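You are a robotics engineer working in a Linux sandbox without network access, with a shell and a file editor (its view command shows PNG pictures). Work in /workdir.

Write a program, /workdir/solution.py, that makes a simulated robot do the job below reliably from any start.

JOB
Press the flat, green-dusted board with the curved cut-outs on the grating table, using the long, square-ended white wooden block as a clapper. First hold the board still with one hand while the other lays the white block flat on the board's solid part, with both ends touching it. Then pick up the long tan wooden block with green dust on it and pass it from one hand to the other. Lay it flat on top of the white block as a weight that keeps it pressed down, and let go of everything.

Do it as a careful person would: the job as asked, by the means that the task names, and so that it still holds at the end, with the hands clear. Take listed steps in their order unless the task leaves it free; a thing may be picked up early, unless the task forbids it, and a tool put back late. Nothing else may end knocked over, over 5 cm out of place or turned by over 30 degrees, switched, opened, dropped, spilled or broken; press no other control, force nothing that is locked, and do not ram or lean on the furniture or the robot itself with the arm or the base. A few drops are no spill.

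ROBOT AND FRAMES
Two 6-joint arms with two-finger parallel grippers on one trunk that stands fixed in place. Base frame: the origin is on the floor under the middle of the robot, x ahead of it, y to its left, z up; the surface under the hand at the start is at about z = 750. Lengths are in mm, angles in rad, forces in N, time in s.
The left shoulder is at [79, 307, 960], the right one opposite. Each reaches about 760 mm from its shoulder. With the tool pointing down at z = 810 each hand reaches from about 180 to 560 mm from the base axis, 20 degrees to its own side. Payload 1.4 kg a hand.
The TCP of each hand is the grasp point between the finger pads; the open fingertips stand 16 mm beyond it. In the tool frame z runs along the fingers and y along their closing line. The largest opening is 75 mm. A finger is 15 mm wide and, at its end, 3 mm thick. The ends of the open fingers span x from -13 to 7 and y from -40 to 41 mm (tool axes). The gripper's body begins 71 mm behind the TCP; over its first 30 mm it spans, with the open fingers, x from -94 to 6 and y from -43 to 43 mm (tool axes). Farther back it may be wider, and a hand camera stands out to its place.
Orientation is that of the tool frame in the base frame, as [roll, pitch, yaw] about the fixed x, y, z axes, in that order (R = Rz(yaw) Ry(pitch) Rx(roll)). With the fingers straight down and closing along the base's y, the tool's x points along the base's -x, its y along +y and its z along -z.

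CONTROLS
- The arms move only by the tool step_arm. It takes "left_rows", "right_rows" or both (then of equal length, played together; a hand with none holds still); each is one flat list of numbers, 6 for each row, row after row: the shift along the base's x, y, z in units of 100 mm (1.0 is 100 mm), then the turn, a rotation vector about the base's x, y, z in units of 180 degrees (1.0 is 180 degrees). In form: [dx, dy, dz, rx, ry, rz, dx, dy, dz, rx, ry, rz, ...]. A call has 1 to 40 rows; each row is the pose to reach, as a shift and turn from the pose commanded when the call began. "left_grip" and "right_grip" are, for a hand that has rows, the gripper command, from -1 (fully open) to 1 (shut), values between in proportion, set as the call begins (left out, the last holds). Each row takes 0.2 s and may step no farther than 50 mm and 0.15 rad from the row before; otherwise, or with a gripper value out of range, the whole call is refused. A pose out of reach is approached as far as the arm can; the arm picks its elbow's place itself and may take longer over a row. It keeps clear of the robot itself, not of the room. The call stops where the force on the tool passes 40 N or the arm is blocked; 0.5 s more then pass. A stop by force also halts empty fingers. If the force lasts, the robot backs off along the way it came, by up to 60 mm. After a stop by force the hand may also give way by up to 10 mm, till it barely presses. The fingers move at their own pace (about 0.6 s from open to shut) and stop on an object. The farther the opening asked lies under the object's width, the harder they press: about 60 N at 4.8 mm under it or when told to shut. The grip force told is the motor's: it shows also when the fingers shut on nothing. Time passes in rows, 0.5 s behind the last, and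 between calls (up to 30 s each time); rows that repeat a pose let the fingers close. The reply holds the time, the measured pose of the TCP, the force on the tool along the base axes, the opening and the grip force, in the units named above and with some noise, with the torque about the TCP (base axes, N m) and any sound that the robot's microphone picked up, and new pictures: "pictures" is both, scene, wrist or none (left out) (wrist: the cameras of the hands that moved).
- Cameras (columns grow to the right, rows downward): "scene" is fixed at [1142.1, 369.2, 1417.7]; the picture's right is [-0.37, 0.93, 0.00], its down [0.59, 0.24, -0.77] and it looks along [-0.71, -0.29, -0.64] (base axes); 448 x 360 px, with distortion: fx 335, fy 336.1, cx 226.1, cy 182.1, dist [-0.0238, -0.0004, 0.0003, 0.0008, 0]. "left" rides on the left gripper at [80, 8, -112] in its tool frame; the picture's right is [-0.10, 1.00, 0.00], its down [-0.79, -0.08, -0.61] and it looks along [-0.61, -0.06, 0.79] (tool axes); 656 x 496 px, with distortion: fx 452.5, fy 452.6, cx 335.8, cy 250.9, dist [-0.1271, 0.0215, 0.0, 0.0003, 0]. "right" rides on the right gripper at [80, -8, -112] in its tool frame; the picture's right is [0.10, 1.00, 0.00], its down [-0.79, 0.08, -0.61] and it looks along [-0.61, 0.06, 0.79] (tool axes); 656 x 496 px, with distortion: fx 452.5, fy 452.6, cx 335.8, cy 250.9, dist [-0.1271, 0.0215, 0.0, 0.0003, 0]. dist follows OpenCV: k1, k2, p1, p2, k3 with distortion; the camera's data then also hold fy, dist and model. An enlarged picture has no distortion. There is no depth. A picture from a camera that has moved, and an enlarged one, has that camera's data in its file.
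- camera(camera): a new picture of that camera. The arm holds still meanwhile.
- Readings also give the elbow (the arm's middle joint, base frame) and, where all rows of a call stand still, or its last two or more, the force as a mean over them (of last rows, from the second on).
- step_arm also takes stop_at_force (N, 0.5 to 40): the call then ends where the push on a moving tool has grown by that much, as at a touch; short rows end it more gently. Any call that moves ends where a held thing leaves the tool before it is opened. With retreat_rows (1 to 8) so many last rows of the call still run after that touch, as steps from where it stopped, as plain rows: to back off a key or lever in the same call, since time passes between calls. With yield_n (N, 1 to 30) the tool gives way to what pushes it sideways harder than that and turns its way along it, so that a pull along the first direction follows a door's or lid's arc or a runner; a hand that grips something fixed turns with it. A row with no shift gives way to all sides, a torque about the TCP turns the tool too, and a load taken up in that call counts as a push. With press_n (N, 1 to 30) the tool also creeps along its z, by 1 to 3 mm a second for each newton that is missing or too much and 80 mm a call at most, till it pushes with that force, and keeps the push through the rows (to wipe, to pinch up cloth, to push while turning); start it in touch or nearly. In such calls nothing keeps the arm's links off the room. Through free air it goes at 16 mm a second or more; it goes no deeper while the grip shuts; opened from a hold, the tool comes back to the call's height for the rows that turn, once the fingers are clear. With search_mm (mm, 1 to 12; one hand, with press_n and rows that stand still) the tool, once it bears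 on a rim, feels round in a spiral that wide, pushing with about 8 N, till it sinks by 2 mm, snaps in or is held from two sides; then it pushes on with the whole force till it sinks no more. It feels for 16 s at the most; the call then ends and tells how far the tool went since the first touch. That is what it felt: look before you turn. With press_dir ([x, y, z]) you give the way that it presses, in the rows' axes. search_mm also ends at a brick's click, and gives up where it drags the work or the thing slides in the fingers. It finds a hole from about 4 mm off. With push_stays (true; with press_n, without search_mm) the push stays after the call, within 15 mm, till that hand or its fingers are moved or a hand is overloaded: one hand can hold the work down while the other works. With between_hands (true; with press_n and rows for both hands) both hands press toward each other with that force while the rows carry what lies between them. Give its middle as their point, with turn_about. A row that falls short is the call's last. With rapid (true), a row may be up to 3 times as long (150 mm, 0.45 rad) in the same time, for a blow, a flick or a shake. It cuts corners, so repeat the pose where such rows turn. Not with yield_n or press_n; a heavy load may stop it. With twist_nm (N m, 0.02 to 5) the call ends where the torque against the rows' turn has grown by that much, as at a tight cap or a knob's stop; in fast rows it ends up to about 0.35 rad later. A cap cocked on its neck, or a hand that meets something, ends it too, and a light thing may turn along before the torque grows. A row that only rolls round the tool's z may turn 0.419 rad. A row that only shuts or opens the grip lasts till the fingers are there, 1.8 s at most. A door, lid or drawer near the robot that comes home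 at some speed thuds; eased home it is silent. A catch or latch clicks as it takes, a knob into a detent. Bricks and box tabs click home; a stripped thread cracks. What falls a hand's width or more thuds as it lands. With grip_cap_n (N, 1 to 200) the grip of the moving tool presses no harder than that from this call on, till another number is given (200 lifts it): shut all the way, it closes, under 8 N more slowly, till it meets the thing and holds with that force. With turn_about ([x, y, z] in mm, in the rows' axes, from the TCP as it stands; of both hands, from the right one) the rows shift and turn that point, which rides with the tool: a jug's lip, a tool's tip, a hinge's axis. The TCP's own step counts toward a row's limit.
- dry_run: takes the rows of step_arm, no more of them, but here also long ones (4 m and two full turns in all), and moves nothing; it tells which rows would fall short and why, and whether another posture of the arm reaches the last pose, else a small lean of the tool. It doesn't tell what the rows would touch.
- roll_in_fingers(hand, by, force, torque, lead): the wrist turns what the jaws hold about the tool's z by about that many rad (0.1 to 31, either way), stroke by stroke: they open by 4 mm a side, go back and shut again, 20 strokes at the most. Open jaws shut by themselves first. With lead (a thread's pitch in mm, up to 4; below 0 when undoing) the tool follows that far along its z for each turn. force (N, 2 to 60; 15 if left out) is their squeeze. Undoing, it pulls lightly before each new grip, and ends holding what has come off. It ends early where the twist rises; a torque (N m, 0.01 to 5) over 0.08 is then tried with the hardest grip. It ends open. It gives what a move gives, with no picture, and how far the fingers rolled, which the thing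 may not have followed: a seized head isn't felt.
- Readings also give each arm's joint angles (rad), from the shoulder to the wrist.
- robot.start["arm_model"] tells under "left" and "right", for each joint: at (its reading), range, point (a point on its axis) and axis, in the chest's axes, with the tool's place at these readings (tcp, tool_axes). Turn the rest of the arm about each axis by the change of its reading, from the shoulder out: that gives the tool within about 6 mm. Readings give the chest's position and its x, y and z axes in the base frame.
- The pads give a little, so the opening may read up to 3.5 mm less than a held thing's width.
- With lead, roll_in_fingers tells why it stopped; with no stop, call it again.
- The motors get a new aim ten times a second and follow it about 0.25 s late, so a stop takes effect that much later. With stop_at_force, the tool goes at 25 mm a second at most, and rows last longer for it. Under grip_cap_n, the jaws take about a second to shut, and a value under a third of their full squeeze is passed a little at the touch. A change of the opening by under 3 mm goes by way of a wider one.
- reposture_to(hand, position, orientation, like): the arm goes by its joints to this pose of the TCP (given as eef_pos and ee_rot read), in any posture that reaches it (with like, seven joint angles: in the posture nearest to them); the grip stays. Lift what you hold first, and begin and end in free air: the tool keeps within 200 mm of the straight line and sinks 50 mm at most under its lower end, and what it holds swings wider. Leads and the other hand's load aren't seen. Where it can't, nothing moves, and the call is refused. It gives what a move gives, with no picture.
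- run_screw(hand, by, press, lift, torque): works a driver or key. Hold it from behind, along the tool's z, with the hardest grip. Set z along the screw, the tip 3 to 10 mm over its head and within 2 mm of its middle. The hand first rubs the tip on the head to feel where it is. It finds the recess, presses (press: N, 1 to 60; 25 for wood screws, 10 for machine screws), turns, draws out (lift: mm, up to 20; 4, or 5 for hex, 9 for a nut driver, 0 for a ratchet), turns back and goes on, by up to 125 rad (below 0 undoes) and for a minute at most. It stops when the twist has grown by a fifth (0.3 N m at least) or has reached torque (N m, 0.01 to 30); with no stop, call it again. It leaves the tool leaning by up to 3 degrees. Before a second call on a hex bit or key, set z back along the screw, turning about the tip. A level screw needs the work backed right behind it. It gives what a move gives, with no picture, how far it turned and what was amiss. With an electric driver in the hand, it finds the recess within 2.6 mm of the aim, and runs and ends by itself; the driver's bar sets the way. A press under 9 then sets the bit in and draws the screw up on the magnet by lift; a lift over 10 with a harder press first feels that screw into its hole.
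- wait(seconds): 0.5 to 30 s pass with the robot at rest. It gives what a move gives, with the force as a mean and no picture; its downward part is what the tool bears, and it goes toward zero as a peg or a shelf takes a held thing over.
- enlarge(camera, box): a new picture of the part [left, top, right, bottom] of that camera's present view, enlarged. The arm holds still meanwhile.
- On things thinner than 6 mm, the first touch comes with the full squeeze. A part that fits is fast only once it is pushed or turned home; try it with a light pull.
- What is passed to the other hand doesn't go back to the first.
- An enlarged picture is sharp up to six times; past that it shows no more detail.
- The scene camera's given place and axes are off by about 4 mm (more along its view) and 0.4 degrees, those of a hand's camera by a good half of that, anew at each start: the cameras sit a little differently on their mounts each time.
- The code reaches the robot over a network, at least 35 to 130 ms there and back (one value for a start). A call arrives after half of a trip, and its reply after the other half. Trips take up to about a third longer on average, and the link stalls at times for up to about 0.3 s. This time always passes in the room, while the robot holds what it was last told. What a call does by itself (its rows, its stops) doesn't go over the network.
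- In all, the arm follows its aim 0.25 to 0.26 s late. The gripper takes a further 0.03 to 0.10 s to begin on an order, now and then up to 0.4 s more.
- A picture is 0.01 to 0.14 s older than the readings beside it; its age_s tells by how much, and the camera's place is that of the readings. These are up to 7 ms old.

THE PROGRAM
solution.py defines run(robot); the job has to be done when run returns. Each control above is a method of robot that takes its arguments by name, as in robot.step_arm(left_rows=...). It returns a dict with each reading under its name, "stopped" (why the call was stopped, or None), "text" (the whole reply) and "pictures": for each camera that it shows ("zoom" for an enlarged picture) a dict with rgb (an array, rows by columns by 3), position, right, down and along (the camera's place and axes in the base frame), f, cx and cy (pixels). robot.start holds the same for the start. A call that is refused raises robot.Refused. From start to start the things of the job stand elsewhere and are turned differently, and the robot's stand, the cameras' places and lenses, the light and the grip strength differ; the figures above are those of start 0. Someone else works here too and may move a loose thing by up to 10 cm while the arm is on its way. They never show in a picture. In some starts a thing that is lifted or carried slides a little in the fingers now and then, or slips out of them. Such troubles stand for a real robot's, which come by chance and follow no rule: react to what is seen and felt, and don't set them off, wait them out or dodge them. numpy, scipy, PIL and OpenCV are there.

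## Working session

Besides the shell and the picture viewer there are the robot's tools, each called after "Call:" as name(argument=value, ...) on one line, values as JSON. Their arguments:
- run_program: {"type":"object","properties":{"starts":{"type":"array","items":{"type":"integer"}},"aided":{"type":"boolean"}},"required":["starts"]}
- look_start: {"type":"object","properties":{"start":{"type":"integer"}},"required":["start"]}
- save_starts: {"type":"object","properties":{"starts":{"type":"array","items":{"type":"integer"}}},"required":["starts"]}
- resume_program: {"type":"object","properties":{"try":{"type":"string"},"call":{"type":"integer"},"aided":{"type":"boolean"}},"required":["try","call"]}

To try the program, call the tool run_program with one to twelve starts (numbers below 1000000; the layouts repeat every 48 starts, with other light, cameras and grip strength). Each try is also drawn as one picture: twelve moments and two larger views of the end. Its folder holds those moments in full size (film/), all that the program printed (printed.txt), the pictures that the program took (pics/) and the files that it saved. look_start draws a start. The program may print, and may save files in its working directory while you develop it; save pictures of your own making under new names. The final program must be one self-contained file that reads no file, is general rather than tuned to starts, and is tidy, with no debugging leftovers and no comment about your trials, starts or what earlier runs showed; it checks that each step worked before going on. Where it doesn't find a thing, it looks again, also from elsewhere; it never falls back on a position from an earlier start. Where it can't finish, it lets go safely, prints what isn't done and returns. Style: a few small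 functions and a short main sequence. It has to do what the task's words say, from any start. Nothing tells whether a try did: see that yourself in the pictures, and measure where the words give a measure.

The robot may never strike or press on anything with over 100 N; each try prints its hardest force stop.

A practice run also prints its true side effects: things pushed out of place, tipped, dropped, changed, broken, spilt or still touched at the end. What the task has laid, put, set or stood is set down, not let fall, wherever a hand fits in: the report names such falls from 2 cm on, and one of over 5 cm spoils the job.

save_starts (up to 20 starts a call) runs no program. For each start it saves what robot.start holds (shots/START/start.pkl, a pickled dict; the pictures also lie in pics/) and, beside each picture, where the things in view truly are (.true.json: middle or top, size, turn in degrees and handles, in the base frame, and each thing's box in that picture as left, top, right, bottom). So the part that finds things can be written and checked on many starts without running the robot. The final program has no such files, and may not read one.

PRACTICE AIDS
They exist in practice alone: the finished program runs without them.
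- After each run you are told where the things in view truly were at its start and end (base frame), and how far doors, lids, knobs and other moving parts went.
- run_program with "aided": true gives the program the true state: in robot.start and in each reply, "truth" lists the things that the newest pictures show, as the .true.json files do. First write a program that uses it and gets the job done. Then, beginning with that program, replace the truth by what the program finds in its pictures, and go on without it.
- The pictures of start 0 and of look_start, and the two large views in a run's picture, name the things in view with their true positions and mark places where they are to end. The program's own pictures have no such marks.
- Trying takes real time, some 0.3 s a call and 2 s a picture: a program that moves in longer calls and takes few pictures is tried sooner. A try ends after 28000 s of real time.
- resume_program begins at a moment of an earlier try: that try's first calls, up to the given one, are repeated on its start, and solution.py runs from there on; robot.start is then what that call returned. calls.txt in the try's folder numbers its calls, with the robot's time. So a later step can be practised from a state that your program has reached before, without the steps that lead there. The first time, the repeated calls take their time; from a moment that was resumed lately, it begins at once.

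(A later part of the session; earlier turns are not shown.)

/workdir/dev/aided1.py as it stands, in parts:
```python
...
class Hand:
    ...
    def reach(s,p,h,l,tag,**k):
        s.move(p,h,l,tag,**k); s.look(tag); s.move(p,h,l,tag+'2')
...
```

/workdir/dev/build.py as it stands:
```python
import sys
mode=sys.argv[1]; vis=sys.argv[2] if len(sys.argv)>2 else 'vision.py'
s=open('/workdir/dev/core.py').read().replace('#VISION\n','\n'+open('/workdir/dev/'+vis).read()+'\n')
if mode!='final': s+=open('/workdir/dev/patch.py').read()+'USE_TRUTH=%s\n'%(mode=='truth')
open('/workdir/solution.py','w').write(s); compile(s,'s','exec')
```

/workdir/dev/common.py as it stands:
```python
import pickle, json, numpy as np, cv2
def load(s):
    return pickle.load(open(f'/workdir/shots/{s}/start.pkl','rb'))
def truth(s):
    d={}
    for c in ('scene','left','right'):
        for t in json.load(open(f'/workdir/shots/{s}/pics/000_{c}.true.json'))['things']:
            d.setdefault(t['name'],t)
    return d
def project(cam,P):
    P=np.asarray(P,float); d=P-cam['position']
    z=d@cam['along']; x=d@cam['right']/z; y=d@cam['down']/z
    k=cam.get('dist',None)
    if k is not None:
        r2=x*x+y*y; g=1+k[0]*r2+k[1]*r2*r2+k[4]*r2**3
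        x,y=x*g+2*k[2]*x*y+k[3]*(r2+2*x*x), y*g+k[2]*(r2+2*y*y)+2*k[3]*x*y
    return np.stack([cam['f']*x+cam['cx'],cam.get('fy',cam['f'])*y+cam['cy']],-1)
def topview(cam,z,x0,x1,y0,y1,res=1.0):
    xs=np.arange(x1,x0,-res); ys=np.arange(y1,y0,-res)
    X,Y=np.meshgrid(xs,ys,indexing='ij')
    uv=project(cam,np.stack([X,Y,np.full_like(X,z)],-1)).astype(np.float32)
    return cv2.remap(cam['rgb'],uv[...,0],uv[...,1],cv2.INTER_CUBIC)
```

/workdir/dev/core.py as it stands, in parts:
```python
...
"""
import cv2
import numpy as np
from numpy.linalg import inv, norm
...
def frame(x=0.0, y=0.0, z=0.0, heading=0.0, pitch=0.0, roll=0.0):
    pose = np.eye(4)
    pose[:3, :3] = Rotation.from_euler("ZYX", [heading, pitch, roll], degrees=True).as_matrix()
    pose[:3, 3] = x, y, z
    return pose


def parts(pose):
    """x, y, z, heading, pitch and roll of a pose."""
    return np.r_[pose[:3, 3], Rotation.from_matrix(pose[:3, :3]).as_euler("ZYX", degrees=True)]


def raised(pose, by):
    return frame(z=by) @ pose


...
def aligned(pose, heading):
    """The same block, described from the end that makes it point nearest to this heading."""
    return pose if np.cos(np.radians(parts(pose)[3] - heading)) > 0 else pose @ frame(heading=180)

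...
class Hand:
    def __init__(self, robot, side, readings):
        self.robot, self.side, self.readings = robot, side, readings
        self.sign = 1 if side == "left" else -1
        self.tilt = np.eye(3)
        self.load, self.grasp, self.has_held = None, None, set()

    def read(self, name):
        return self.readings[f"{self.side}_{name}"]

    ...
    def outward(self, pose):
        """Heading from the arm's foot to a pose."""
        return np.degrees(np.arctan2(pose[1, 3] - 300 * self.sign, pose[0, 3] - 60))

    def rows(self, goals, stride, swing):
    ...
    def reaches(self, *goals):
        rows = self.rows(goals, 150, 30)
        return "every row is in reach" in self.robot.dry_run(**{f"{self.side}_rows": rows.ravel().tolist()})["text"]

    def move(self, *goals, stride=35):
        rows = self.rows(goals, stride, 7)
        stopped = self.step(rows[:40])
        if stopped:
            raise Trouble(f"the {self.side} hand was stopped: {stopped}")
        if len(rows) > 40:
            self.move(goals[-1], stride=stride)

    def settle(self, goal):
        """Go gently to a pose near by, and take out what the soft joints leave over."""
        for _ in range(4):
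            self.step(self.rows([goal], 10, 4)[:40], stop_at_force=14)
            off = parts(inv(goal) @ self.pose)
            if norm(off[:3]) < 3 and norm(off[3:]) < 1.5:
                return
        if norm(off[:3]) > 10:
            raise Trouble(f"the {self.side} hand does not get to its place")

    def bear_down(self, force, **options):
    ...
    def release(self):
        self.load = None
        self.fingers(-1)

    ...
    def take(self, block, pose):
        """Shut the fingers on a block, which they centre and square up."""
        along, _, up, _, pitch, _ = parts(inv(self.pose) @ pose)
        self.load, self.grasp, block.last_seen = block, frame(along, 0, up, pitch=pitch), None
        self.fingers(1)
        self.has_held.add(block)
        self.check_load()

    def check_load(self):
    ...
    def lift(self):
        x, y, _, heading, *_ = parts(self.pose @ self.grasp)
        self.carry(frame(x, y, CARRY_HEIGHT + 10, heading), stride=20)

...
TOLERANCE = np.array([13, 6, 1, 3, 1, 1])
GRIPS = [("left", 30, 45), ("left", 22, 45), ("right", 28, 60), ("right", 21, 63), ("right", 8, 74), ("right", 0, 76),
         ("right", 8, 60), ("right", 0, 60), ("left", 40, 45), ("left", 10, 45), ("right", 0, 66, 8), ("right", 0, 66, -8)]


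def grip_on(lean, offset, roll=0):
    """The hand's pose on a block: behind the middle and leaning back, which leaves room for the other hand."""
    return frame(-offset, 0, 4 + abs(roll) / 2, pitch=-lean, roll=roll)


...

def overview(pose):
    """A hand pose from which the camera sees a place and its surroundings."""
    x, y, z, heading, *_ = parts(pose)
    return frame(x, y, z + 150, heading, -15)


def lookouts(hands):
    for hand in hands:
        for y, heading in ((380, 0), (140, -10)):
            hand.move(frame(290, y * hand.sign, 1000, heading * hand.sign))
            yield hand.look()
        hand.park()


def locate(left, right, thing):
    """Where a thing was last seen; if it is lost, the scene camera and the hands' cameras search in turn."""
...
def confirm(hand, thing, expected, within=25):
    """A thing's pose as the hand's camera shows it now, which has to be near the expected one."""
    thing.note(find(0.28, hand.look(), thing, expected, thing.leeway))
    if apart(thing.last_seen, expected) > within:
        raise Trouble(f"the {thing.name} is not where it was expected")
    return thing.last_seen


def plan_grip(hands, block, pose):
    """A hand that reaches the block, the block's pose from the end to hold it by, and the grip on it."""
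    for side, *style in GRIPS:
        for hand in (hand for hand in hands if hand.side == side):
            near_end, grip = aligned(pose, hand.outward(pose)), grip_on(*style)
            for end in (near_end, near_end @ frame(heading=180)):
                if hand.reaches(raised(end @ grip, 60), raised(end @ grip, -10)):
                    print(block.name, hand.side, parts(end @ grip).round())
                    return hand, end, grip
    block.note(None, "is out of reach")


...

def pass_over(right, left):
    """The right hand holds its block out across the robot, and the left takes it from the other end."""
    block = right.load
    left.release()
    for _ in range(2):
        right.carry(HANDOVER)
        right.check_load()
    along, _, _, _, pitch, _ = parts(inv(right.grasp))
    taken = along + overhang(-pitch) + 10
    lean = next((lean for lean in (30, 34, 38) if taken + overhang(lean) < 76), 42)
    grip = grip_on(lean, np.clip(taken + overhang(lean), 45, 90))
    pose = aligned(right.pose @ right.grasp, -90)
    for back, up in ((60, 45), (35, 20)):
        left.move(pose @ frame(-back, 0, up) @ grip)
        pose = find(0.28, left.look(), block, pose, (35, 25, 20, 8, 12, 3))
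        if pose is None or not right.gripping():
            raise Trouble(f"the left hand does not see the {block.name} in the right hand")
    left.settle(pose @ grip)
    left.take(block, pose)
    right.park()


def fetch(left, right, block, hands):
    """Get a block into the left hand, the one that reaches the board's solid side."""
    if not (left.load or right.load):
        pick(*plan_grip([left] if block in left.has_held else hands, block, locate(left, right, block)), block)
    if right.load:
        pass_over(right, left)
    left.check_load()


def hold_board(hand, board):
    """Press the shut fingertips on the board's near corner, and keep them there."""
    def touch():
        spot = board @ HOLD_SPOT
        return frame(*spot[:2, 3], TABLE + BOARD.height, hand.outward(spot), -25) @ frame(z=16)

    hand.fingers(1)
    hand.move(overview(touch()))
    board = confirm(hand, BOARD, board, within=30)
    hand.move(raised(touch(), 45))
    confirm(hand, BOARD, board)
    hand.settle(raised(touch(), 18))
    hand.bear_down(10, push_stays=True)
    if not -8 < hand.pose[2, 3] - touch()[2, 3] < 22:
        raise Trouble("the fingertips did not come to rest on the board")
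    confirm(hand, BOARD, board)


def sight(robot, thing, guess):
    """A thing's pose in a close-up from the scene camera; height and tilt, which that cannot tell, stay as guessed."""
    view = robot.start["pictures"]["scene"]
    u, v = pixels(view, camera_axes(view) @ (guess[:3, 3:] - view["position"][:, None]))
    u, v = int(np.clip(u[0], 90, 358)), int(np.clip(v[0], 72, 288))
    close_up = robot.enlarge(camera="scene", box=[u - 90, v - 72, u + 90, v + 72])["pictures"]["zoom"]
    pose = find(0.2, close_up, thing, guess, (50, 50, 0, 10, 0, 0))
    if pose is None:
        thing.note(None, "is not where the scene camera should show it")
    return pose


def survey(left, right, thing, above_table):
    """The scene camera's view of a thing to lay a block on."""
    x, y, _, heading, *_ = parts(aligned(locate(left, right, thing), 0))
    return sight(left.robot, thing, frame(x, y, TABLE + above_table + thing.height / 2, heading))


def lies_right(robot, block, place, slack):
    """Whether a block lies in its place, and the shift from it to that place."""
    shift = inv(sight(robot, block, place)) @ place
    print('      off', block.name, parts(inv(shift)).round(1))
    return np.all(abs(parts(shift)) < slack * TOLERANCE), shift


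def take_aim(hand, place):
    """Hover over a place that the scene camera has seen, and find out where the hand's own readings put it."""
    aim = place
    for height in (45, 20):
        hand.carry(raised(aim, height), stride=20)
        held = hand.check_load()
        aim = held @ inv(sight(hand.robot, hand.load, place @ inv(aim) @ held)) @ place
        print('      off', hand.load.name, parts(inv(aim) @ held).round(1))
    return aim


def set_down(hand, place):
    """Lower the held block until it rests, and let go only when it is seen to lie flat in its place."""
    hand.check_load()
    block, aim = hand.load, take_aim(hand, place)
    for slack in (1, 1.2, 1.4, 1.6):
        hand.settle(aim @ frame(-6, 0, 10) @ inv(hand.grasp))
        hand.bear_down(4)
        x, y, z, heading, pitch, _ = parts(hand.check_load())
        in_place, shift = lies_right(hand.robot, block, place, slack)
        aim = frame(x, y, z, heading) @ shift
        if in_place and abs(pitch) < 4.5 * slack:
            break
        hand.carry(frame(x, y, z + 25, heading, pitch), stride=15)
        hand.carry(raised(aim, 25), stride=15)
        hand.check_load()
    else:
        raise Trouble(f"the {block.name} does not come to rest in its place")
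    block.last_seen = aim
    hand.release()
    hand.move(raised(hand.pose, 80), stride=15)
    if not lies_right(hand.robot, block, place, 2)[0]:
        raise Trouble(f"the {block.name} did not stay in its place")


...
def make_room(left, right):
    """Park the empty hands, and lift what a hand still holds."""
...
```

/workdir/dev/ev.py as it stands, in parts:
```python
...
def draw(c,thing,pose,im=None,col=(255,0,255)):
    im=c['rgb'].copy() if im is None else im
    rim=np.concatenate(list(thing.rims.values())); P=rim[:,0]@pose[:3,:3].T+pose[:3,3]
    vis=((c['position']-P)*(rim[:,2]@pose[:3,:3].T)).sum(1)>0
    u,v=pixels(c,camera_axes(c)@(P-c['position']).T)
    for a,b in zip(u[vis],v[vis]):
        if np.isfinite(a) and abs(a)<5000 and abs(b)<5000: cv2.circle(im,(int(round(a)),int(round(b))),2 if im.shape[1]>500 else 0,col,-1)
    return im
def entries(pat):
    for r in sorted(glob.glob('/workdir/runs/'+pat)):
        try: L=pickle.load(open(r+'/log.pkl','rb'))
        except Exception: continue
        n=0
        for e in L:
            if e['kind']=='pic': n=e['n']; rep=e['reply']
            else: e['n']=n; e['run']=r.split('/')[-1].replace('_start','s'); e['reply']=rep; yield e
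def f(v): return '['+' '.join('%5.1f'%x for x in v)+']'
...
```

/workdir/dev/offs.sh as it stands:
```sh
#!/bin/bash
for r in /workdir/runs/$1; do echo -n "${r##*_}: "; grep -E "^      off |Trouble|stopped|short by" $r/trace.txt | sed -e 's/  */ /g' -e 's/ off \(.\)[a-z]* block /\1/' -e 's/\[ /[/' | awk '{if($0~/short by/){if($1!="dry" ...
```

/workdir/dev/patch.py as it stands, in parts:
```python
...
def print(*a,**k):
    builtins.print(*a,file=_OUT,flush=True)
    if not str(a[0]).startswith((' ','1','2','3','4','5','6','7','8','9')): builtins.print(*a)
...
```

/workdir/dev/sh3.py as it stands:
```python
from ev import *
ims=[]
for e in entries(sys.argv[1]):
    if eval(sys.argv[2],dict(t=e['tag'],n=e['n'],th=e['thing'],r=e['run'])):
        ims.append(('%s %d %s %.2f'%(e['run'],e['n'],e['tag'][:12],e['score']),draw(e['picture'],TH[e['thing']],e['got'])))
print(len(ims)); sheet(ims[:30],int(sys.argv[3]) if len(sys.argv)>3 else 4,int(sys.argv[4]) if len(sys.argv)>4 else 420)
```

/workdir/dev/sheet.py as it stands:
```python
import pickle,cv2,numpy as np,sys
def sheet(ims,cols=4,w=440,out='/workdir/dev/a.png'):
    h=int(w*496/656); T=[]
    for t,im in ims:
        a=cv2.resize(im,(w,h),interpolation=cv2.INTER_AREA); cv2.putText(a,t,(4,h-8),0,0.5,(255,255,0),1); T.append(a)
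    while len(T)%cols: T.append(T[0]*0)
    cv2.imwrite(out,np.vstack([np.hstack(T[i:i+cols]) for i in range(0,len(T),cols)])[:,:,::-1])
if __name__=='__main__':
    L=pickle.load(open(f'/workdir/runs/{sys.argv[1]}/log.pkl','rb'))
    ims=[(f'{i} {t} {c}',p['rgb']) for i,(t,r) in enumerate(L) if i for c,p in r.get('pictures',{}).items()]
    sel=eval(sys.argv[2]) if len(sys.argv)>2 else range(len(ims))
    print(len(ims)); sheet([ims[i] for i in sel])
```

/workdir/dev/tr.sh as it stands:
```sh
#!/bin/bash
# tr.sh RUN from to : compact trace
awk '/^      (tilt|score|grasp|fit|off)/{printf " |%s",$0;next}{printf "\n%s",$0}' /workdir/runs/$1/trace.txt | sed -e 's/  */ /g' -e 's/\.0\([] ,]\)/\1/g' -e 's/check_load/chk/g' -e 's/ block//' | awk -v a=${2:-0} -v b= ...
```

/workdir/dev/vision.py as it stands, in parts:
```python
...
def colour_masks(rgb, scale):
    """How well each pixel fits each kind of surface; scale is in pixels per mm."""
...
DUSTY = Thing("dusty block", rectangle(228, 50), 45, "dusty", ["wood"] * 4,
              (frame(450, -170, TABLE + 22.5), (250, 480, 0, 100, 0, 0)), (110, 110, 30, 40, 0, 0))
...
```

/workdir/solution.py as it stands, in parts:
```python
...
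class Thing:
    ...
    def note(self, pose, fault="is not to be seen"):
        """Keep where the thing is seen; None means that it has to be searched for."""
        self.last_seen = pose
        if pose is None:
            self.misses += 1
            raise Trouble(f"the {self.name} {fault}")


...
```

```bash
cd /workdir/dev; ./offs.sh '020_*' | sed -e 's/Trouble: the /T:/g' | cut -c1-520; echo; ./tr.sh 020_start11 8 32 330 | grep -v make_room; ./tr.sh 020_start11 80 118 360 | grep -v make_room
```

```text
start10: T:white block is not where it was expected. (reach@19) w[7 14 41 1 3 -0] w[0 5 18 -0 0 -1] w[-1 -6 0 -1 0 0] w[4 -2 0 0 0 0] w[4 -2 0 -0 0 0] d[8 15 44 2 2 -2] d[-2 6 13 -0 1 -0] d[-6 -6 0 -1 0 0] d[-6 -5 0 -1 0 0] 
start11: (reach@9) T:white block is not where it was expected. (reach@19) T:white block is not where it was expected. (reach@23) (reach@27) w[-9 -14 51 -0 -0 -1] w[-1 0 19 0 0 1] w[-0 6 0 -0 0 0] w[-3 1 0 0 0 0] (reach@80) w[-2 2 0 0 0 0] (reach@102) (reach@104) (reach@105) (reach@106) (reach@107) T:right hand does not get to its place. (reach@126) (reach@128) (reach@129) (reach@130) (reach@131) T:right hand does not get to its place. (reach@150) (reach@152) (reach@153) (reach@154) (reach@155) T:right hand does not
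start14: T:white block is not where it was expected. T:white block is not where it was expected. w[-5 -9 53 -2 -1 -1] w[-1 -2 22 1 0 -0] w[-5 1 0 -2 0 0] w[-4 0 0 0 0 0] d[-8 -3 46 -2 1 -0] d[-0 3 21 2 -0 -0] d[33 -3 0 -2 0 0] d[-37 4 0 4 0 0] d[-4 3 0 2 0 0] d[-4 3 0 2 0 0] 
start15: (reach@9) w[-2 -4 47 -0 1 -1] w[4 -3 24 0 -0 -0] w[-5 1 0 0 0 0] w[-4 1 0 0 0 0] d[1 -4 44 0 1 -0] d[-1 -0 18 0 0 -0] d[-5 1 0 -0 0 0] d[-5 0 0 0 0 0] 
start17: T:white block is not where it was expected. (reach@27) T:white block is not where it was expected. (reach@31) w[-2 3 46 1 2 0] w[3 1 24 -0 -0 1] w[4 1 0 -1 0 0] w[4 1 0 -0 0 0] d[2 3 55 1 -1 -0] d[0 2 22 0 -0 1] d[0 1 0 -0 0 0] d[0 2 0 -0 0 0] 
start6: w[-6 0 44 1 1 0] w[1 2 20 -0 -0 -0] w[5 -1 0 0 0 0] w[6 -2 0 0 0 0] d[-2 2 49 1 0 1] d[-1 0 21 1 0 -0] d[-4 -1 0 -0 0 0] d[-4 -1 0 -0 0 0] 
start8: w[-2 5 43 3 1 0] w[-2 0 18 0 -0 0] w[7 -5 0 -2 0 0] w[7 -5 0 -2 0 0] d[-2 6 45 5 0 0] d[0 -1 21 -0 -0 -0] d[-1 -7 0 -3 0 0] d[7 0 0 0 0 0] d[7 0 0 0 0 0] 
start9: (reach@9) (stop@13) (stop@14) (stop@15) (stop@16) T:white block is not where it was expected. w[-10 -3 46 1 -0 1] w[-0 0 20 -0 0 0] w[2 3 0 -0 0 0] w[2 3 0 -0 0 0] (reach@104) (reach@105) (reach@106) (reach@107) d[-10 -1 48 2 0 0] d[8 1 27 0 -2 0] d[2 4 0 -0 0 0] (reach@147) d[2 5 0 -1 0 0] 

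 8 11 pick/release/fingers L p[320.5 378.1 987.4] F[0.8 -0.3 -1.9] w75 0 
 9 14.5 pick/move L p[414.1 -49 925.6] F[4.2 -3.5 -1.6] w75 0 ['left hand out of reach, approached as far as the arm can: row 14 (row 14: joint 4 at its end (1 is at the shoulder); short by 23 mm and 0.017 rad)'] | tilt [-4.7 -6.5 -0.5] 581 | fit pick white 0.98 [465.5 -49 751.3 3.6 0 0] err [-4.5 17 -22.7 -0.4] tilt 0
 11 17.7 pick/move L p[426.6 -61.6 847.7] F[-5.3 8 3.2] w74.9 0 | tilt [ 3. 0.9 -0.5] 579 | fit pick white 0.39 [509.1 -93.3 781.3 3.2 0 0] err [39.1 -27.3 7.3 -0.8] tilt 0
Trouble: the white is not where it was expected.
white left [464. -96. 785. 3. -30. 0.]
 18 28.2 pick/release/fingers L p[318.4 377.2 999] F[-3.2 -2.2 -2.1] w75 0 
 19 31.6 pick/move L p[440.1 -27.9 934.4] F[2.1 -1.5 -1.3] w75 0 ['left hand out of reach, approached as far as the arm can: row 14 (row 14: joint 4 at its end (1 is at the shoulder); short by 36 mm and 0.017 rad)'] | tilt [-4. -6.9 -0.4] 480 | fit pick white 0.50 [461.8 -49.3 751.3 3.5 0 0] err [-8.2 16.7 -22.7 -0.5] tilt 0
Trouble: the white is not where it was expected.
white left [417. -52. 755. 3. -30. -0.]
 26 40.7 pick/release/fingers L p[321 378.9 992.3] F[-1.6 -0.5 -2.2] w75 0 
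 27 43.9 pick/move L p[409.3 -11 917.4] F[-3.8 4.5 -0.2] w75 0 ['left hand out of reach, approached as far as the arm can: row 12 (row 12: joint 4 at its end (1 is at the shoulder); short by 7 mm and 0 rad)'] | tilt [-1.8 -4. -0.5] 420 | fit pick white 0.45 [475 -57.8 769.9 3.7 0 0] err [5 8.2 -4.1 -0.3] tilt 0
 29 47.8 pick/move L p[426.1 -62.9 842] F[-7 9 0.3] w75 0 | tilt [-0.3 -2. -0.5] 884 | fit pick white 0.99 [479.2 -63.8 779.8 3.7 0 0] err [9.2 2.2 5.8 -0.3] tilt 0
 31 51.8 pick/settle L p[436.5 -70 835.6] F[5.1 -4.6 0.8] w75 0 
 32 52.8 pick/settle L p[432.9 -67.3 827.3] F[-5.3 6.9 0.7] w75 0 
 80 137.3 set_down/release/fingers L p[520.6 288.7 791.8] F[-0.2 0.8 -0.5] w74.6 0 ["left hand out of reach, approached as far as the arm can: row 1 (row 1: the arm can't take that pose from this posture; short by 0 mm and 0.052 rad)"] R[788.3][-3.8 -4 12.2]
 81 139.1 set_down/move L p[529.6 287.7 861.2] F[-0.3 0.3 -2.4] w74.6 0 R[788.3][-4 -2.7 13.1] | fit set_down white 0.48 [558.2 281 796 -6.9 0 0] err [-1.8 -3 0 0.1] tilt 0 | off white block [-2.4 1.5 0. 0.4 0. 0. ]
 dry right hand would fall short: row 2, 3 (row 2: the arm would meet the robot's body; short by 70 mm and 0.14 rad; no clear posture reaches the last pose from he
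 dry right hand would fall short: row 4, 5, 6, 7 (row 4: joint 6 at its end (1 is at the shoulder); short by 6 mm and 0.122 rad; no clear posture reaches the last 
 dry right hand would fall short: row 2, 3 (row 2: the arm would meet the robot's body; short by 59 mm and 0.087 rad; no clear posture reaches the last pose from h
 dry right hand would fall short: row 4, 5, 6, 7 (row 4: joint 6 at its end (1 is at the shoulder); short by 3 mm and 0.07 rad; no clear posture reaches the last p
 dry right hand would fall short: row 2, 3 (row 2: the arm would meet the robot's body; short by 38 mm and 0.017 rad; no clear posture reaches the last pose from h
 dry right hand would fall short: row 5, 6, 7 (row 5: joint 6 at its end (1 is at the shoulder); short by 30 mm and 0.489 rad; no clear posture reaches the last po
 dry right hand would fall short: row 2, 3 (row 2: the arm would meet the robot's body; short by 9 mm and 0 rad; another posture of the arm reaches the last pose
 dry right hand would fall short: row 5, 6, 7 (row 5: joint 6 at its end (1 is at the shoulder); short by 28 mm and 0.436 rad; no clear posture reaches the last po
 dry right hand would fall short: row 2, 3 (row 2: the arm would meet the robot's body; short by 15 mm and 0.017 rad; another posture of the arm reaches the last p
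 dry right hand would fall short: row 5, 6, 7 (row 5: joint 6 at its end (1 is at the shoulder); short by 30 mm and 0.489 rad; no clear posture reaches the last po
dusty right [ 228. -267. 776. -4. 0. 0.]
 99 153.5 pick/release/fingers R p[321.8 -379.4 999.1] F[-1.1 0.7 -0.6] w74.5 0 
100 155.1 pick/move R p[227.8 -266.2 927.1] F[3.5 -0.1 2.9] w74.5 0 | tilt [-0.5 -1.9 -2.3] 634 | fit pick dusty 0.81 [287.2 -272.2 772.7 -1.7 0 0] err [-1.8 -3.2 0.7 0.3] tilt 0
102 158.6 pick/move R p[226.6 -266.4 910] F[2.8 1.6 2.3] w74.5 0 ["right hand out of reach, approached as far as the arm can: row 1 (row 1: the arm would meet the robot's body; short by 12 mm and 0.035 rad)"] | tilt [-0.5 -1.8 -2. ] 574 | fit pick dusty 0.83 [283.9 -272.1 774.2 -1.6 0 0] err [-5.1 -3.1 2.2 0.4] tilt 0
104 161.5 pick/settle R p[226.4 -266.4 909.9] F[0.8 -0.5 0.2] w74.5 0 ["right hand out of reach, approached as far as the arm can: row 1 (row 1: the arm would meet the robot's body; short by 9 mm and 0.017 rad)"] 
105 162.3 pick/settle R p[226.3 -266.4 909.8] F[0.1 0 1.2] w74.5 0 ["right hand out of reach, approached as far as the arm can: row 1 (row 1: the arm would meet the robot's body; short by 10 mm and 0.017 rad)"] 
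106 163.1 pick/settle R p[226.6 -266.5 908.7] F[0 2 0.6] w74.5 0 ["right hand out of reach, approached as far as the arm can: row 1 (row 1: the arm would meet the robot's body; short by 7 mm and 0.017 rad)"] 
107 163.9 pick/settle R p[226.6 -266.5 908.6] F[-0.2 0.5 0.5] w74.5 0 ["right hand out of reach, approached as far as the arm can: row 1 (row 1: the arm would meet the robot's body; short by 9 mm and 0.017 rad)"] 
Trouble: the right hand does not get to its place.
 dry right hand would fall short: row 2, 3 (row 2: the arm would meet the robot's body; short by 66 mm and 0.157 rad; no clear posture reaches the last pose from h
 dry right hand would fall short: row 5, 6, 7, 8 (row 5: joint 6 at its end (1 is at the shoulder); short by 18 mm and 0.314 rad; no clear posture reaches the last
 dry right hand would fall short: row 2, 3 (row 2: the arm would meet the robot's body; short by 56 mm and 0.087 rad; no clear posture reaches the last pose from h
 dry right hand would fall short: row 5, 6, 7, 8 (row 5: joint 6 at its end (1 is at the shoulder); short by 13 mm and 0.227 rad; no clear posture reaches the last
 dry right hand would fall short: row 2, 3 (row 2: the arm would meet the robot's body; short by 38 mm and 0.017 rad; no clear posture reaches the last pose from h
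 dry right hand would fall short: row 5, 6, 7 (row 5: joint 6 at its end (1 is at the shoulder); short by 30 mm and 0.524 rad; no clear posture reaches the last po
 dry right hand would fall short: row 2, 3 (row 2: the arm would meet the robot's body; short by 14 mm and 0 rad; another posture of the arm reaches the last pos
 dry right hand would fall short: row 5, 6, 7 (row 5: joint 6 at its end (1 is at the shoulder); short by 28 mm and 0.471 rad; no clear posture reaches the last po
 dry right hand would fall short: row 2, 3 (row 2: the arm would meet the robot's body; short by 17 mm and 0.017 rad; another posture of the arm reaches the last p
 dry right hand would fall short: row 5, 6, 7 (row 5: joint 6 at its end (1 is at the shoulder); short by 30 mm and 0.524 rad; no clear posture reaches the last po
dusty right [ 224. -270. 778. -2. 0. 0.]
```

```bash
cd /workdir/dev; python3 sh3.py '020_start1[147]' "t.startswith('pick') and th=='white block' and n<(31 if r=='020s11' else 36 if r=='020s17' else 45)" 5 330; ./tr.sh 020_start17 8 36 400 | grep -E "pick/move|Trouble|^white" | sed -e 's/left hand out of reach, approached as far as the arm can//'; ./tr.sh 020_start14 8 45 300 | grep -E "pick/move|Trouble|^white"; ./tr.sh 020_start14 125 158 330 | sed -e 's/ R\[[^]]*\]\[[^]]*\]//' | cut -c1-300
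```

```text
12
 17 13.7 pick/move R p[262.3 -158.9 931.8] F[-0.2 -0.7 0.9] w75.1 0 | tilt [-5.3 3.1 1.4] 252 | fit pick white 0.99 [326.2 -165.3 776.6 -8.9 0 0] err [1.2 11.7 2.6 0.1] tilt 0
 19 16.6 pick/move R p[254.9 -155.4 844.1] F[-0.9 0.8 2.1] w75.1 0 | tilt [-4.9 3.7 1.8] 297 | fit pick white 0.74 [360.8 -196.8 776.2 -9.8 0 0] err [-6.2 16.2 2.2 0.2] tilt 0
Trouble: the white is not where it was expected.
white left [ 316. -189. 780. -10. -30. 0.]
 27 29.5 pick/move L p[315.8 -119.1 926.5] F[3.9 -7.5 1.5] w75.1 0 [': row 16 (row 16: joint 4 at its end (1 is at the shoulder); short by 31 mm and 0.017 rad)'] | tilt [-7.1 -1.9 -1.3] 328 | fit pick white 0.46 [398.1 -214.6 750.3 -10.2 0 0] err [7.1 17.4 -23.7 -0.2] tilt 0
Trouble: the white is not where it was expected.
white right [ 339. -204. 754. -10. -28. -0.]
 17 12.3 pick/move R p[206.7 -78.3 929.3] F[-2.6 -4.9 -1.9] w75.1 0 | tilt [-1.3 -1.9 4.5] 427 | fit pick white 0.99 [297.5 -69.6 772.4 -0.1 0 0] err [9.5 0.4 -1.6 -0.1] tilt 0
 19 15.2 pick/move R p[225.1 -64.5 846.1] F[-0.3 0.5 2.3] w75.1 0 | tilt [-0.9 -1.8 4.9] 313 | fit pick white 0.87 [328.5 -71.2 770.5 -1.9 0 0] err [-1.5 1.8 -3.5 0.1] tilt 0
Trouble: the white is not where it was expected.
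white right [255. -69. 774. -2. -8. 0.]
 35 27.9 pick/move R p[253.7 -72 922.5] F[-4.6 -6 -2.3] w75.1 0 | tilt [-1.3 -1.6 4.6] 402 | fit pick white 0.94 [386.4 -76.8 772 -2.3 0 0] err [7.4 0.2 -2 -0.3] tilt 0
Trouble: the white is not where it was expected.
white left [341. -75. 776. -2. -30. 0.]
 43 39.9 pick/move L p[340.9 -75.8 931.1] F[-5.2 8.9 -3.3] w74.8 0 | tilt [ 1.5 -0.4 0.6] 593 | fit pick white 1.00 [377.8 -82.5 775.7 -2.5 0 0] err [-1.2 -5.5 1.7 -0.5] tilt 0
 45 43.5 pick/move L p[332.8 -80.8 837.3] F[2.8 -4.8 0.2] w74.8 0 | tilt [ 1.6 -0.2 0.6] 591 | fit pick white 1.00 [380.4 -82.3 775.2 -2.3 0 0] err [1.4 -5.3 1.2 -0.3] tilt 0
126 190.8 set_down/take_aim/carry/move L p[412 279.9 867.4] F[-0.6 0.6 0.5] w49.6 51 | tilt [-0.2 1. 0.6] 87 | fit take_aim dusty 0.64 [478.1 276.4 863.5 -3.2 -0.4 -0.2] err [1.1 -1.6 -0.5 -0.2] tilt 0 | grasp [-66.2 -0.1 4.3 -0. -30.6 1. ] | fit set_down dusty block 0.29 [472.2 275.5 863.6 -3.7 -0.
129 193.8 set_down/settle L p[406.8 280.9 857.3] F[1.1 -0.5 0.1] w49.6 51
130 196.4 set_down/bear_down L p[407.8 280.7 845.5] F[-0.1 0.2 4.6] w49.5 51
131 199 set_down/bear_down L p[408.1 280.4 845.5] F[-1.1 -0.1 4.4] w49.5 51 | tilt [0. 0.7 0.9] 84 | fit set_down dusty 0.52 [474.5 277.9 844.1 -2.9 -1.6 1] err [1.5 1.9 1.1 1.1] tilt 1 | grasp [-66.4 -0.8 3.2 -0.7 -29.8 0.2] | fit set_down dusty block 0.30 [504.4 266.6 842.5 -7 0 0] err [31.4 -9.4 
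134 201.8 set_down/carry/move L p[400.5 279 853.3] F[-4.1 -0.4 -5] w49.5 51
135 203 set_down/carry/move L p[382.8 282.4 878.1] F[4.5 -0.4 -2.8] w49.5 51 | tilt [-0.1 0.9 0.4] 73 | fit set_down dusty 0.60 [448.4 281.1 875.6 -2.2 -0.8 0.2] err [1.4 2.1 1.6 0.8] tilt 1 | grasp [-65.6 -1.2 3.3 -0.3 -29.9 -0.2]
137 205.7 set_down/settle L p[368.3 282.7 860.7] F[2 -0.2 -1.2] w49.5 51
138 206.4 set_down/settle L p[371.1 282.4 860.1] F[0 0.1 0.2] w49.5 51
139 209 set_down/bear_down L p[375.4 282.3 845.6] F[-1 1 3.9] w49.5 51
140 211.6 set_down/bear_down L p[375.9 282.2 845.5] F[-1.6 1.2 5.2] w49.5 51 | tilt [0.1 0.5 0.9] 52 | fit set_down dusty 0.56 [442 282.8 844.5 -0 -1.9 -0.6] err [1 0.8 1.5 1] tilt 1 | grasp [-66.1 -0.7 3.2 -1. -29.9 0.9] | fit set_down dusty block 0.35 [435.9 280 842.5 -1.9 0 0] err [-5.1 -2 -0.5 -
143 215.1 set_down/carry/move L p[365.8 283.4 853.3] F[0.7 0.6 -6.7] w49.5 51
144 216.5 set_down/carry/move L p[416.2 280.6 877.9] F[-5.2 0.5 -2.5] w49.5 50 | tilt [-0.2 1. 0.3] 61 | fit set_down dusty 0.67 [482.1 275.1 873.6 -4.9 0.2 -0.1] err [1.1 0.1 -0.4 -0.9] tilt 1 | grasp [-66.1 -0.2 4. -0.1 -30.8 0.9]
146 220 set_down/settle L p[408.4 280.2 861.5] F[0.7 0.7 -0.1] w49.5 52
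147 220.8 set_down/settle L p[405.9 281.2 857.6] F[-1.1 1.9 -0.4] w49.5 52
148 223.3 set_down/bear_down L p[408.6 281.1 845.6] F[-1.6 1.8 5.7] w49.5 51
149 225.9 set_down/bear_down L p[408.8 280.9 845.6] F[-0.5 0.6 5] w49.5 51 | tilt [-0. 0.7 0.8] 85 | fit set_down dusty 0.50 [474.7 278.8 844.3 -2.4 -1.7 0.6] err [0.7 0.8 1.3 0.6] tilt 0 | grasp [-65.9 -0.7 3.3 -0.7 -30.1 0.4] | fit set_down dusty block 0.29 [468.8 276.2 842.5 -3.9 0 0] err [-5.2 -
152 228.7 set_down/release/fingers L p[418.6 280.1 849.4] F[-0.6 -0.1 2.4] w74.5 0
153 230.4 set_down/move L p[417 280.1 919.8] F[-0.3 1 -2.7] w74.5 0 | fit set_down dusty 0.34 [468.9 276.3 842.5 -3.9 0 0] err [-5.1 -1.7 0.5 -0.9] tilt 0 | off dusty block [-3.7 3.2 0. 1.5 0. 0. ]
155 232.8 make_room/park/move R p[321.9 -377.5 997.1] F[-0.8 0.8 -1.1] w75 0 
156 233.6 make_room/park/move R p[320.2 -380.3 992.5] F[-4 2.2 -0.7] w75 0 
157 234.8 make_room/park/move L p[400.4 280.7 945.4] F[0.8 0.5 -1.7] w74.5 0 
158 236.4 make_room/park/move L p[320.7 376 994.6] F[-6.8 -3.1 -3.4] w74.5 0 
```

View /workdir/dev/a.png

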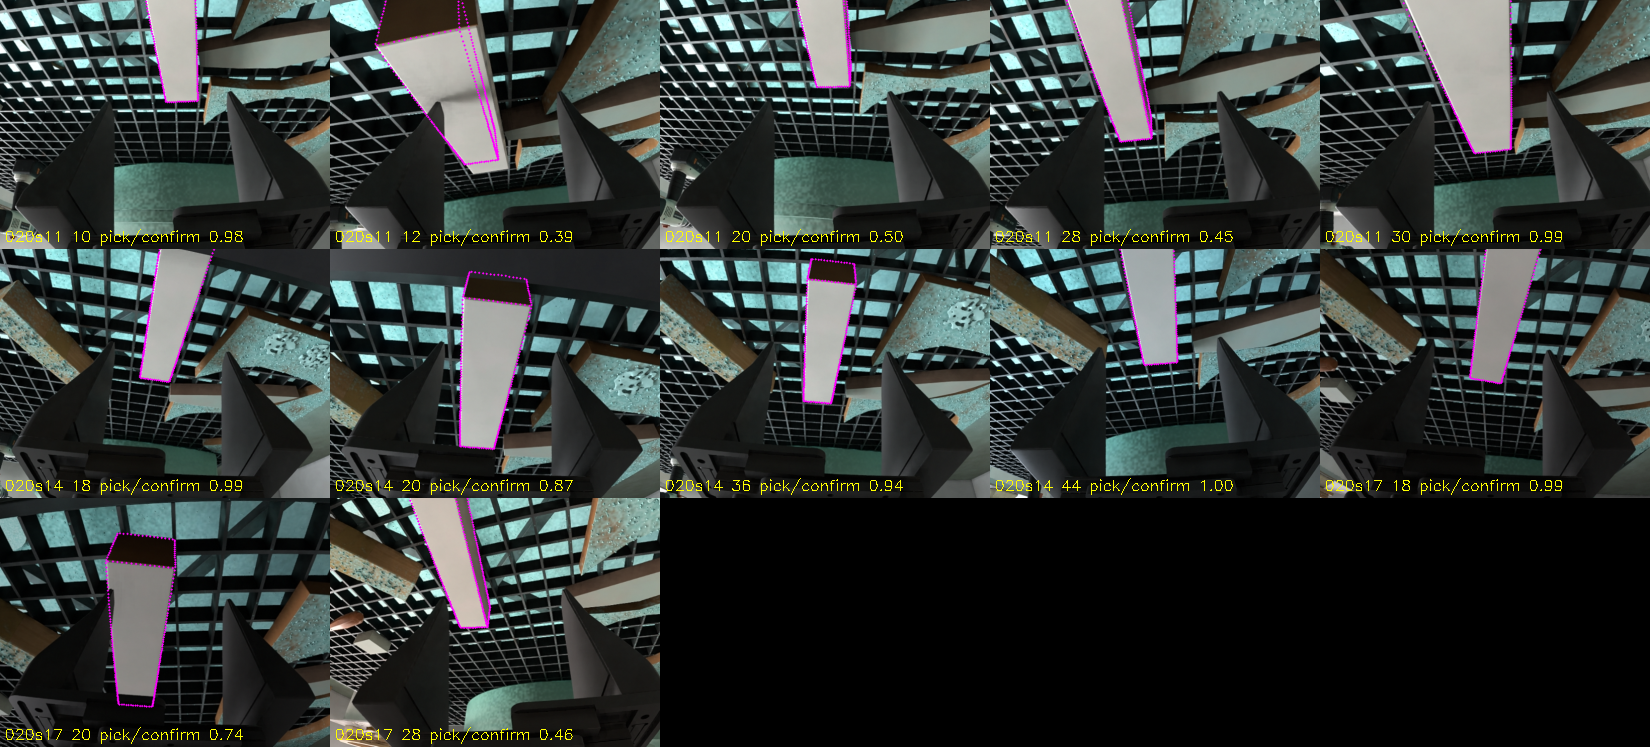

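```bash
cd /workdir/dev; python3 - <<'E'
from ev import *
ims=[]
for e in entries('020_*'):
    if 'dist' not in e['picture'] and e['thing']=='dusty block':
        t=e['truth']; p=parts(e['got'])
        if e['score']<0.4: print(e['run'],e['n'],e['tag'][:22],f(p[:3]-t['centre']),'%.1f'%((p[3]-t['yaw']+90)%180-90),'%.2f'%e['score'])
        if (e['run'],e['n']) in (('020s14',133),('020s14',142)) or e['score']<0.4 and e['run'] not in [i[0][:len(e['run'])] for i in ims]:
            m=colour_masks(e['picture']['rgb'],0.8)
            ims.append((e['run']+' '+str(e['n']),draw(e['picture'],DUSTY,e['got']))); ims.append(('',np.dstack([(m[k]*255).astype(np.uint8) for k in ('wood','dusty','white')])))
sheet(ims,4,420)
E
```

```text
020s14 125 set_down/take_aim [ -5.2  -4.4  -1.1] -3.3 0.26
020s14 128 set_down/take_aim [ -4.8  -2.5  -0.4] -0.7 0.29
020s14 133 set_down/lies_right [ 31.4  -9.4  -0.5] -3.0 0.30
020s14 142 set_down/lies_right [ -5.1  -2.0  -0.5] -0.9 0.35
020s14 151 set_down/lies_right [ -5.2  -1.8  -0.5] -0.9 0.29
020s14 154 set_down/lies_right [ -5.1  -1.7   0.5] -0.9 0.34
```

View /workdir/dev/a.png

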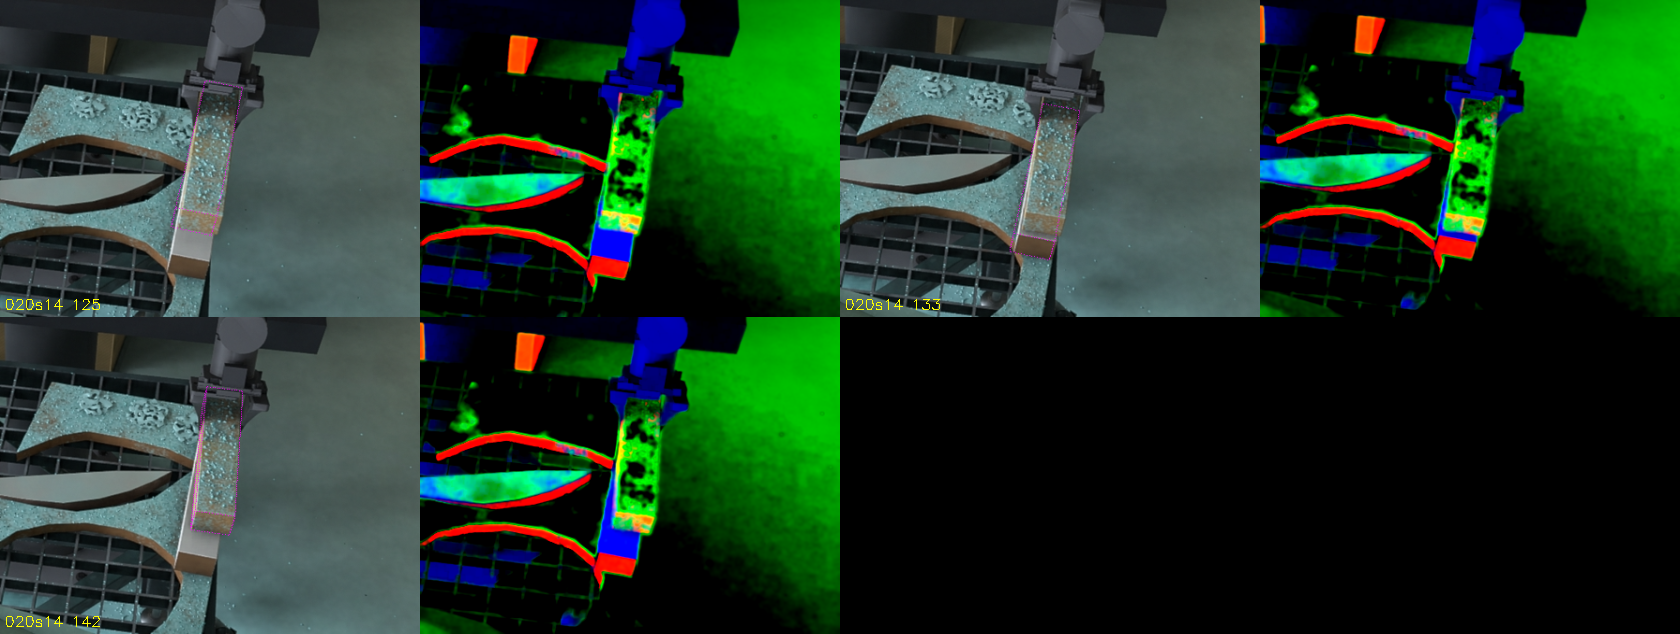

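```bash
cd /workdir/dev; python3 - <<'E'
s=open('core.py').read()
def rep(a,b):
    global s
    assert s.count(a)==1,(s.count(a),a); s=s.replace(a,b)
rep("self.load, self.grasp, self.has_held = None, None, set()","self.load, self.grasp, self.has_held, self.balks = None, None, set(), 0")
rep('''        rows = self.rows(goals, 150, 30)
''','''        rows = self.rows(goals, 40, 8)
''')
rep("stop_at_force=14","stop_at_force=20")
rep('''        if norm(off[:3]) > 10:
''','''        if norm(off[:3]) > 10:
            self.balks += 1
''')
a=s.index('def overview'); b=s.index('def lookouts'); s=s[:a]+s[b:]
a=s.index('def plan_grip'); b=s.index('def pass_over')
s=s[:a]+'''def grips_in_reach(hands, pose):
    """Best first: a hand that reaches the block, the block's pose from the end to hold it by, and the grip on it."""
    for side, *style in GRIPS:
        for hand in (hand for hand in hands if hand.side == side):
            near_end, grip = aligned(pose, hand.outward(pose)), grip_on(*style)
            for end in (near_end, near_end @ frame(heading=180)):
                if hand.reaches(raised(end @ grip, 110), raised(end @ grip, -10)):
                    yield hand, end, grip


def pick(hands, block, pose):
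    """Come down on the block, looking again at each stage in case it is moved, and lift it."""
    options = list(islice(grips_in_reach(hands, pose), 1 + sum(hand.balks for hand in hands)))
    if not options:
        block.note(None, "is out of reach")
    hand, pose, grip = options[-1]
    print(block.name, hand.side, parts(pose @ grip).round())
    hand.release()
    hand.move(raised(pose @ grip, 110))
    pose = confirm(hand, block, pose, within=40)
    hand.move(raised(pose @ grip, 65))
    for height in (48, 0):
        pose = confirm(hand, block, pose)
        hand.settle(raised(pose @ grip, height))
    hand.take(block, confirm(hand, block, pose))
    hand.lift()


'''+s[b:]
rep("import cv2\n","from itertools import islice\n\nimport cv2\n")
rep("        pick(*plan_grip([left] if block in left.has_held else hands, block, locate(left, right, block)), block)","        pick([left] if block in left.has_held else hands, block, locate(left, right, block))")
rep("        self.has_held.add(block)\n","        self.has_held.add(block)\n        self.balks = 0\n")
rep("hand.move(overview(touch()))","hand.move(raised(touch(), 150) @ frame(pitch=10))")
rep("def sight(robot, thing, guess):","def sight(robot, thing, guess, within):")
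rep("(50, 50, 0, 10, 0, 0)","(within, within, 0, 10, 0, 0)")
rep("thing.height / 2, heading))","thing.height / 2, heading), 55)")
rep("inv(sight(robot, block, place))","inv(sight(robot, block, place, 25))")
rep('''    for height in (45, 20):
''','''    for height, within in ((45, 45), (20, 25)):
''')
rep("place @ inv(aim) @ held))","place @ inv(aim) @ held, within))")
rep("block, place, 2)[0]","block, place, 1.8)[0]")
rep("z + 25, heading, pitch)","z + 35, heading, pitch)")
rep("for slack in (1, 1.2, 1.4, 1.6):","for slack in (1, 1.2, 1.4, 1.5):")
open('core.py','w').write(s)
E
python3 build.py final; python3 - <<'E'
import sys; sys.path.insert(0,'/workdir/dev')
from common import truth
L=[(s,n[0],truth(s)[n]['centre'],truth(s)[n]['yaw']) for s in range(48) for n in ('white wooden block','dusty wooden block')]
open('/workdir/solution.py','a').write('''
L=%r
def run(robot):
    readings = dict(robot.start)
    left, right = Hand(robot, "left", readings), Hand(robot, "right", readings)
    make_room(left,right)
    out=open('reach.txt','w')
    for s,n,c,y in L:
        o=list(islice(grips_in_reach((left,right) if n=='w' else (right,),frame(*c,y)),3))
        print(s,n,c[:2],y,[(h.side[0],int(round(-parts(g)[4])),int(-g[0,3]),int(parts(g)[5]),int(parts(e)[3])) for h,e,g in o],file=out,flush=True)
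'''%L)
E
```

```text
(no output)
```

Call:
run_program(starts=[0], aided=true)

```text
start 0: the program ran to its end; ended at 108 s after 733 calls; force stops 0; side effects: none; picture: runs/021_start0/film.png
truly, at the start (base frame, mm): routed offcut middle [534.0, 76.0, 761.0], turned 180.0 degrees; white wooden block middle [298.0, -207.0, 774.0], turned 169.0 degrees; dusty wooden block middle [363.0, -382.0, 772.0], turned 37.0 degrees; thin wooden sliver middle [426.0, -49.0, 764.0], turned 180.0 degrees; wood file middle [434.0, -630.0, 765.0], turned -81.0 degrees; white foam scrap middle [513.0, -560.0, 764.0], turned -168.0 degrees
truly, at the end (base frame, mm): routed offcut middle [534.0, 76.0, 761.0], turned 180.0 degrees; white wooden block middle [298.0, -207.0, 774.0], turned 169.0 degrees; dusty wooden block middle [363.0, -382.0, 772.0], turned 37.0 degrees; wood file middle [434.0, -630.0, 765.0], turned -81.0 degrees; white foam scrap middle [513.0, -560.0, 764.0], turned -168.0 degrees; medium hex key middle [353.0, -712.0, 754.0], turned -174.0 degrees; thin wooden sliver middle [426.0, -49.0, 764.0], turned 180.0 degrees; steel rule middle [257.0, -754.0, 751.0], turned 94.0 degrees
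```

```bash
cd /workdir/dev; python3 build.py vision; python3 - <<'E'
import collections,glob
C=collections.Counter()
for l in open(sorted(glob.glob('/workdir/runs/*/reach.txt'))[-1]):
    o=eval(l[l.index('] ')+2:].split(' ',1)[1]); n=l.split()[1]
    C[n,o[0][:4] if o else None]+=1
    if len(o)<3 or o[0][1]<8 : print(l.strip())
print(sorted(C.items(),key=str))
E
```

```text
11 d [289.0, -269.0] 178.0 [('r', 0, 60, 0, -2), ('r', 0, 66, -8, -2)]
13 d [571.0, -314.0] 85.0 [('r', 0, 66, 8, -95), ('r', 0, 66, -8, 85)]
[(('d', ('r', 0, 60, 0)), 1), (('d', ('r', 0, 66, 8)), 1), (('d', ('r', 21, 63, 0)), 3), (('d', ('r', 28, 60, 0)), 38), (('d', ('r', 8, 74, 0)), 5), (('w', ('l', 22, 45, 0)), 1), (('w', ('l', 30, 45, 0)), 20), (('w', ('r', 28, 60, 0)), 12), (('w', ('r', 8, 74, 0)), 15)]
```

```bash
cd /workdir/dev; python3 - <<'E'
import glob,re,numpy as np
from common import truth
for s in range(48):
    for n in ('white wooden block','dusty wooden block'):
        t=truth(s)[n]; x,y,_=t['centre']; r=np.hypot(x-60,y+300); a=(t['yaw']-np.degrees(np.arctan2(y+300,x-60))+90)%180-90
        if r>430 and abs(a)>30 and n[0]=='d' or r<240: print(s,n[0],x,y,round(r),round(a))
import pickle
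for r in sorted(glob.glob('/workdir/runs/0[12]*/log.pkl')):
    try: L=pickle.load(open(r,'rb'))
    except Exception: continue
    for n in ('white wooden block','dusty wooden block','routed offcut'):
        P=[]
        try:
          for e in L:
            if e['kind']=='pic':
                for t in e['reply'].get('truth') or []:
                    if t['name']==n:
                        if t['centre'][2]>776 or e['tag'].startswith(('pick/take','take')) and n[0]!='r' and abs(t['centre'][2]-774)>5: raise StopIteration
                        P.append(t['centre'][:2]+[t['yaw']])
        except StopIteration: pass
        except Exception: continue
        if P and np.hypot(*(np.array(P[0])-P[-1])[:2])>25: print(r.split('/')[-2],n[:5],P[0],(np.array(P[-1])-P[0]).tolist())
E
```

```text
11 d 289.0 -269.0 231 -10
13 d 571.0 -314.0 511 87
15 d 506.0 -346.0 448 42
18 d 556.0 -345.0 498 -45
22 d 242.0 -423.0 220 87
29 d 495.0 -318.0 435 48
31 w 265.0 -298.0 205 -74
42 d 298.0 -309.0 238 -76
010_start13 white [367.0, -23.0, 89.0] [-42.0, -45.0, 2.0]
010_start4 white [385.0, -240.0, 179.0] [-79.0, -2.0, -357.0]
010_start7 white [491.0, -173.0, 176.0] [63.0, 11.0, 2.0]
014_start4 white [385.0, -240.0, 179.0] [-28.0, 24.0, -348.0]
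016_start22 route [534.0, 30.0, 180.0] [1.0, -32.0, -359.0]
016_start24 white [360.0, -71.0, 86.0] [-14.0, 79.0, 0.0]
016_start31 white [265.0, -298.0, -73.0] [54.0, -35.0, 0.0]
016_start36 white [310.0, -45.0, -97.0] [22.0, -68.0, 1.0]
019_start3 white [360.0, -259.0, 0.0] [76.0, -14.0, -1.0]
020_start10 white [346.0, -203.0, -168.0] [89.0, -39.0, 0.0]
020_start14 white [288.0, -70.0, 180.0] [91.0, -7.0, -2.0]
020_start17 white [325.0, -177.0, -9.0] [66.0, -56.0, 0.0]
020_start9 white [283.0, -178.0, -134.0] [85.0, -18.0, 0.0]
```

```bash
cd /workdir/dev; python3 - <<'E'
s=open('core.py').read()
a=s.index('GRIPS = ['); b=s.index('\n\n\ndef grip_on')
s=s[:a]+'''GRIPS = [("left", 30, 45), ("left", 22, 45), ("right", 28, 60), ("right", 21, 63), ("right", 8, 74), ("right", 0, 76),
         ("right", 8, 60), ("right", 0, 60), ("left", 40, 45), ("left", 10, 45), ("right", 0, 52)]
GRIPS += [("right", 0, 66, roll) for roll in (8, -8, 13, -13)]'''+s[b:]
open('core.py','w').write(s)
E
python3 build.py vision
```

```text
(no output)
```

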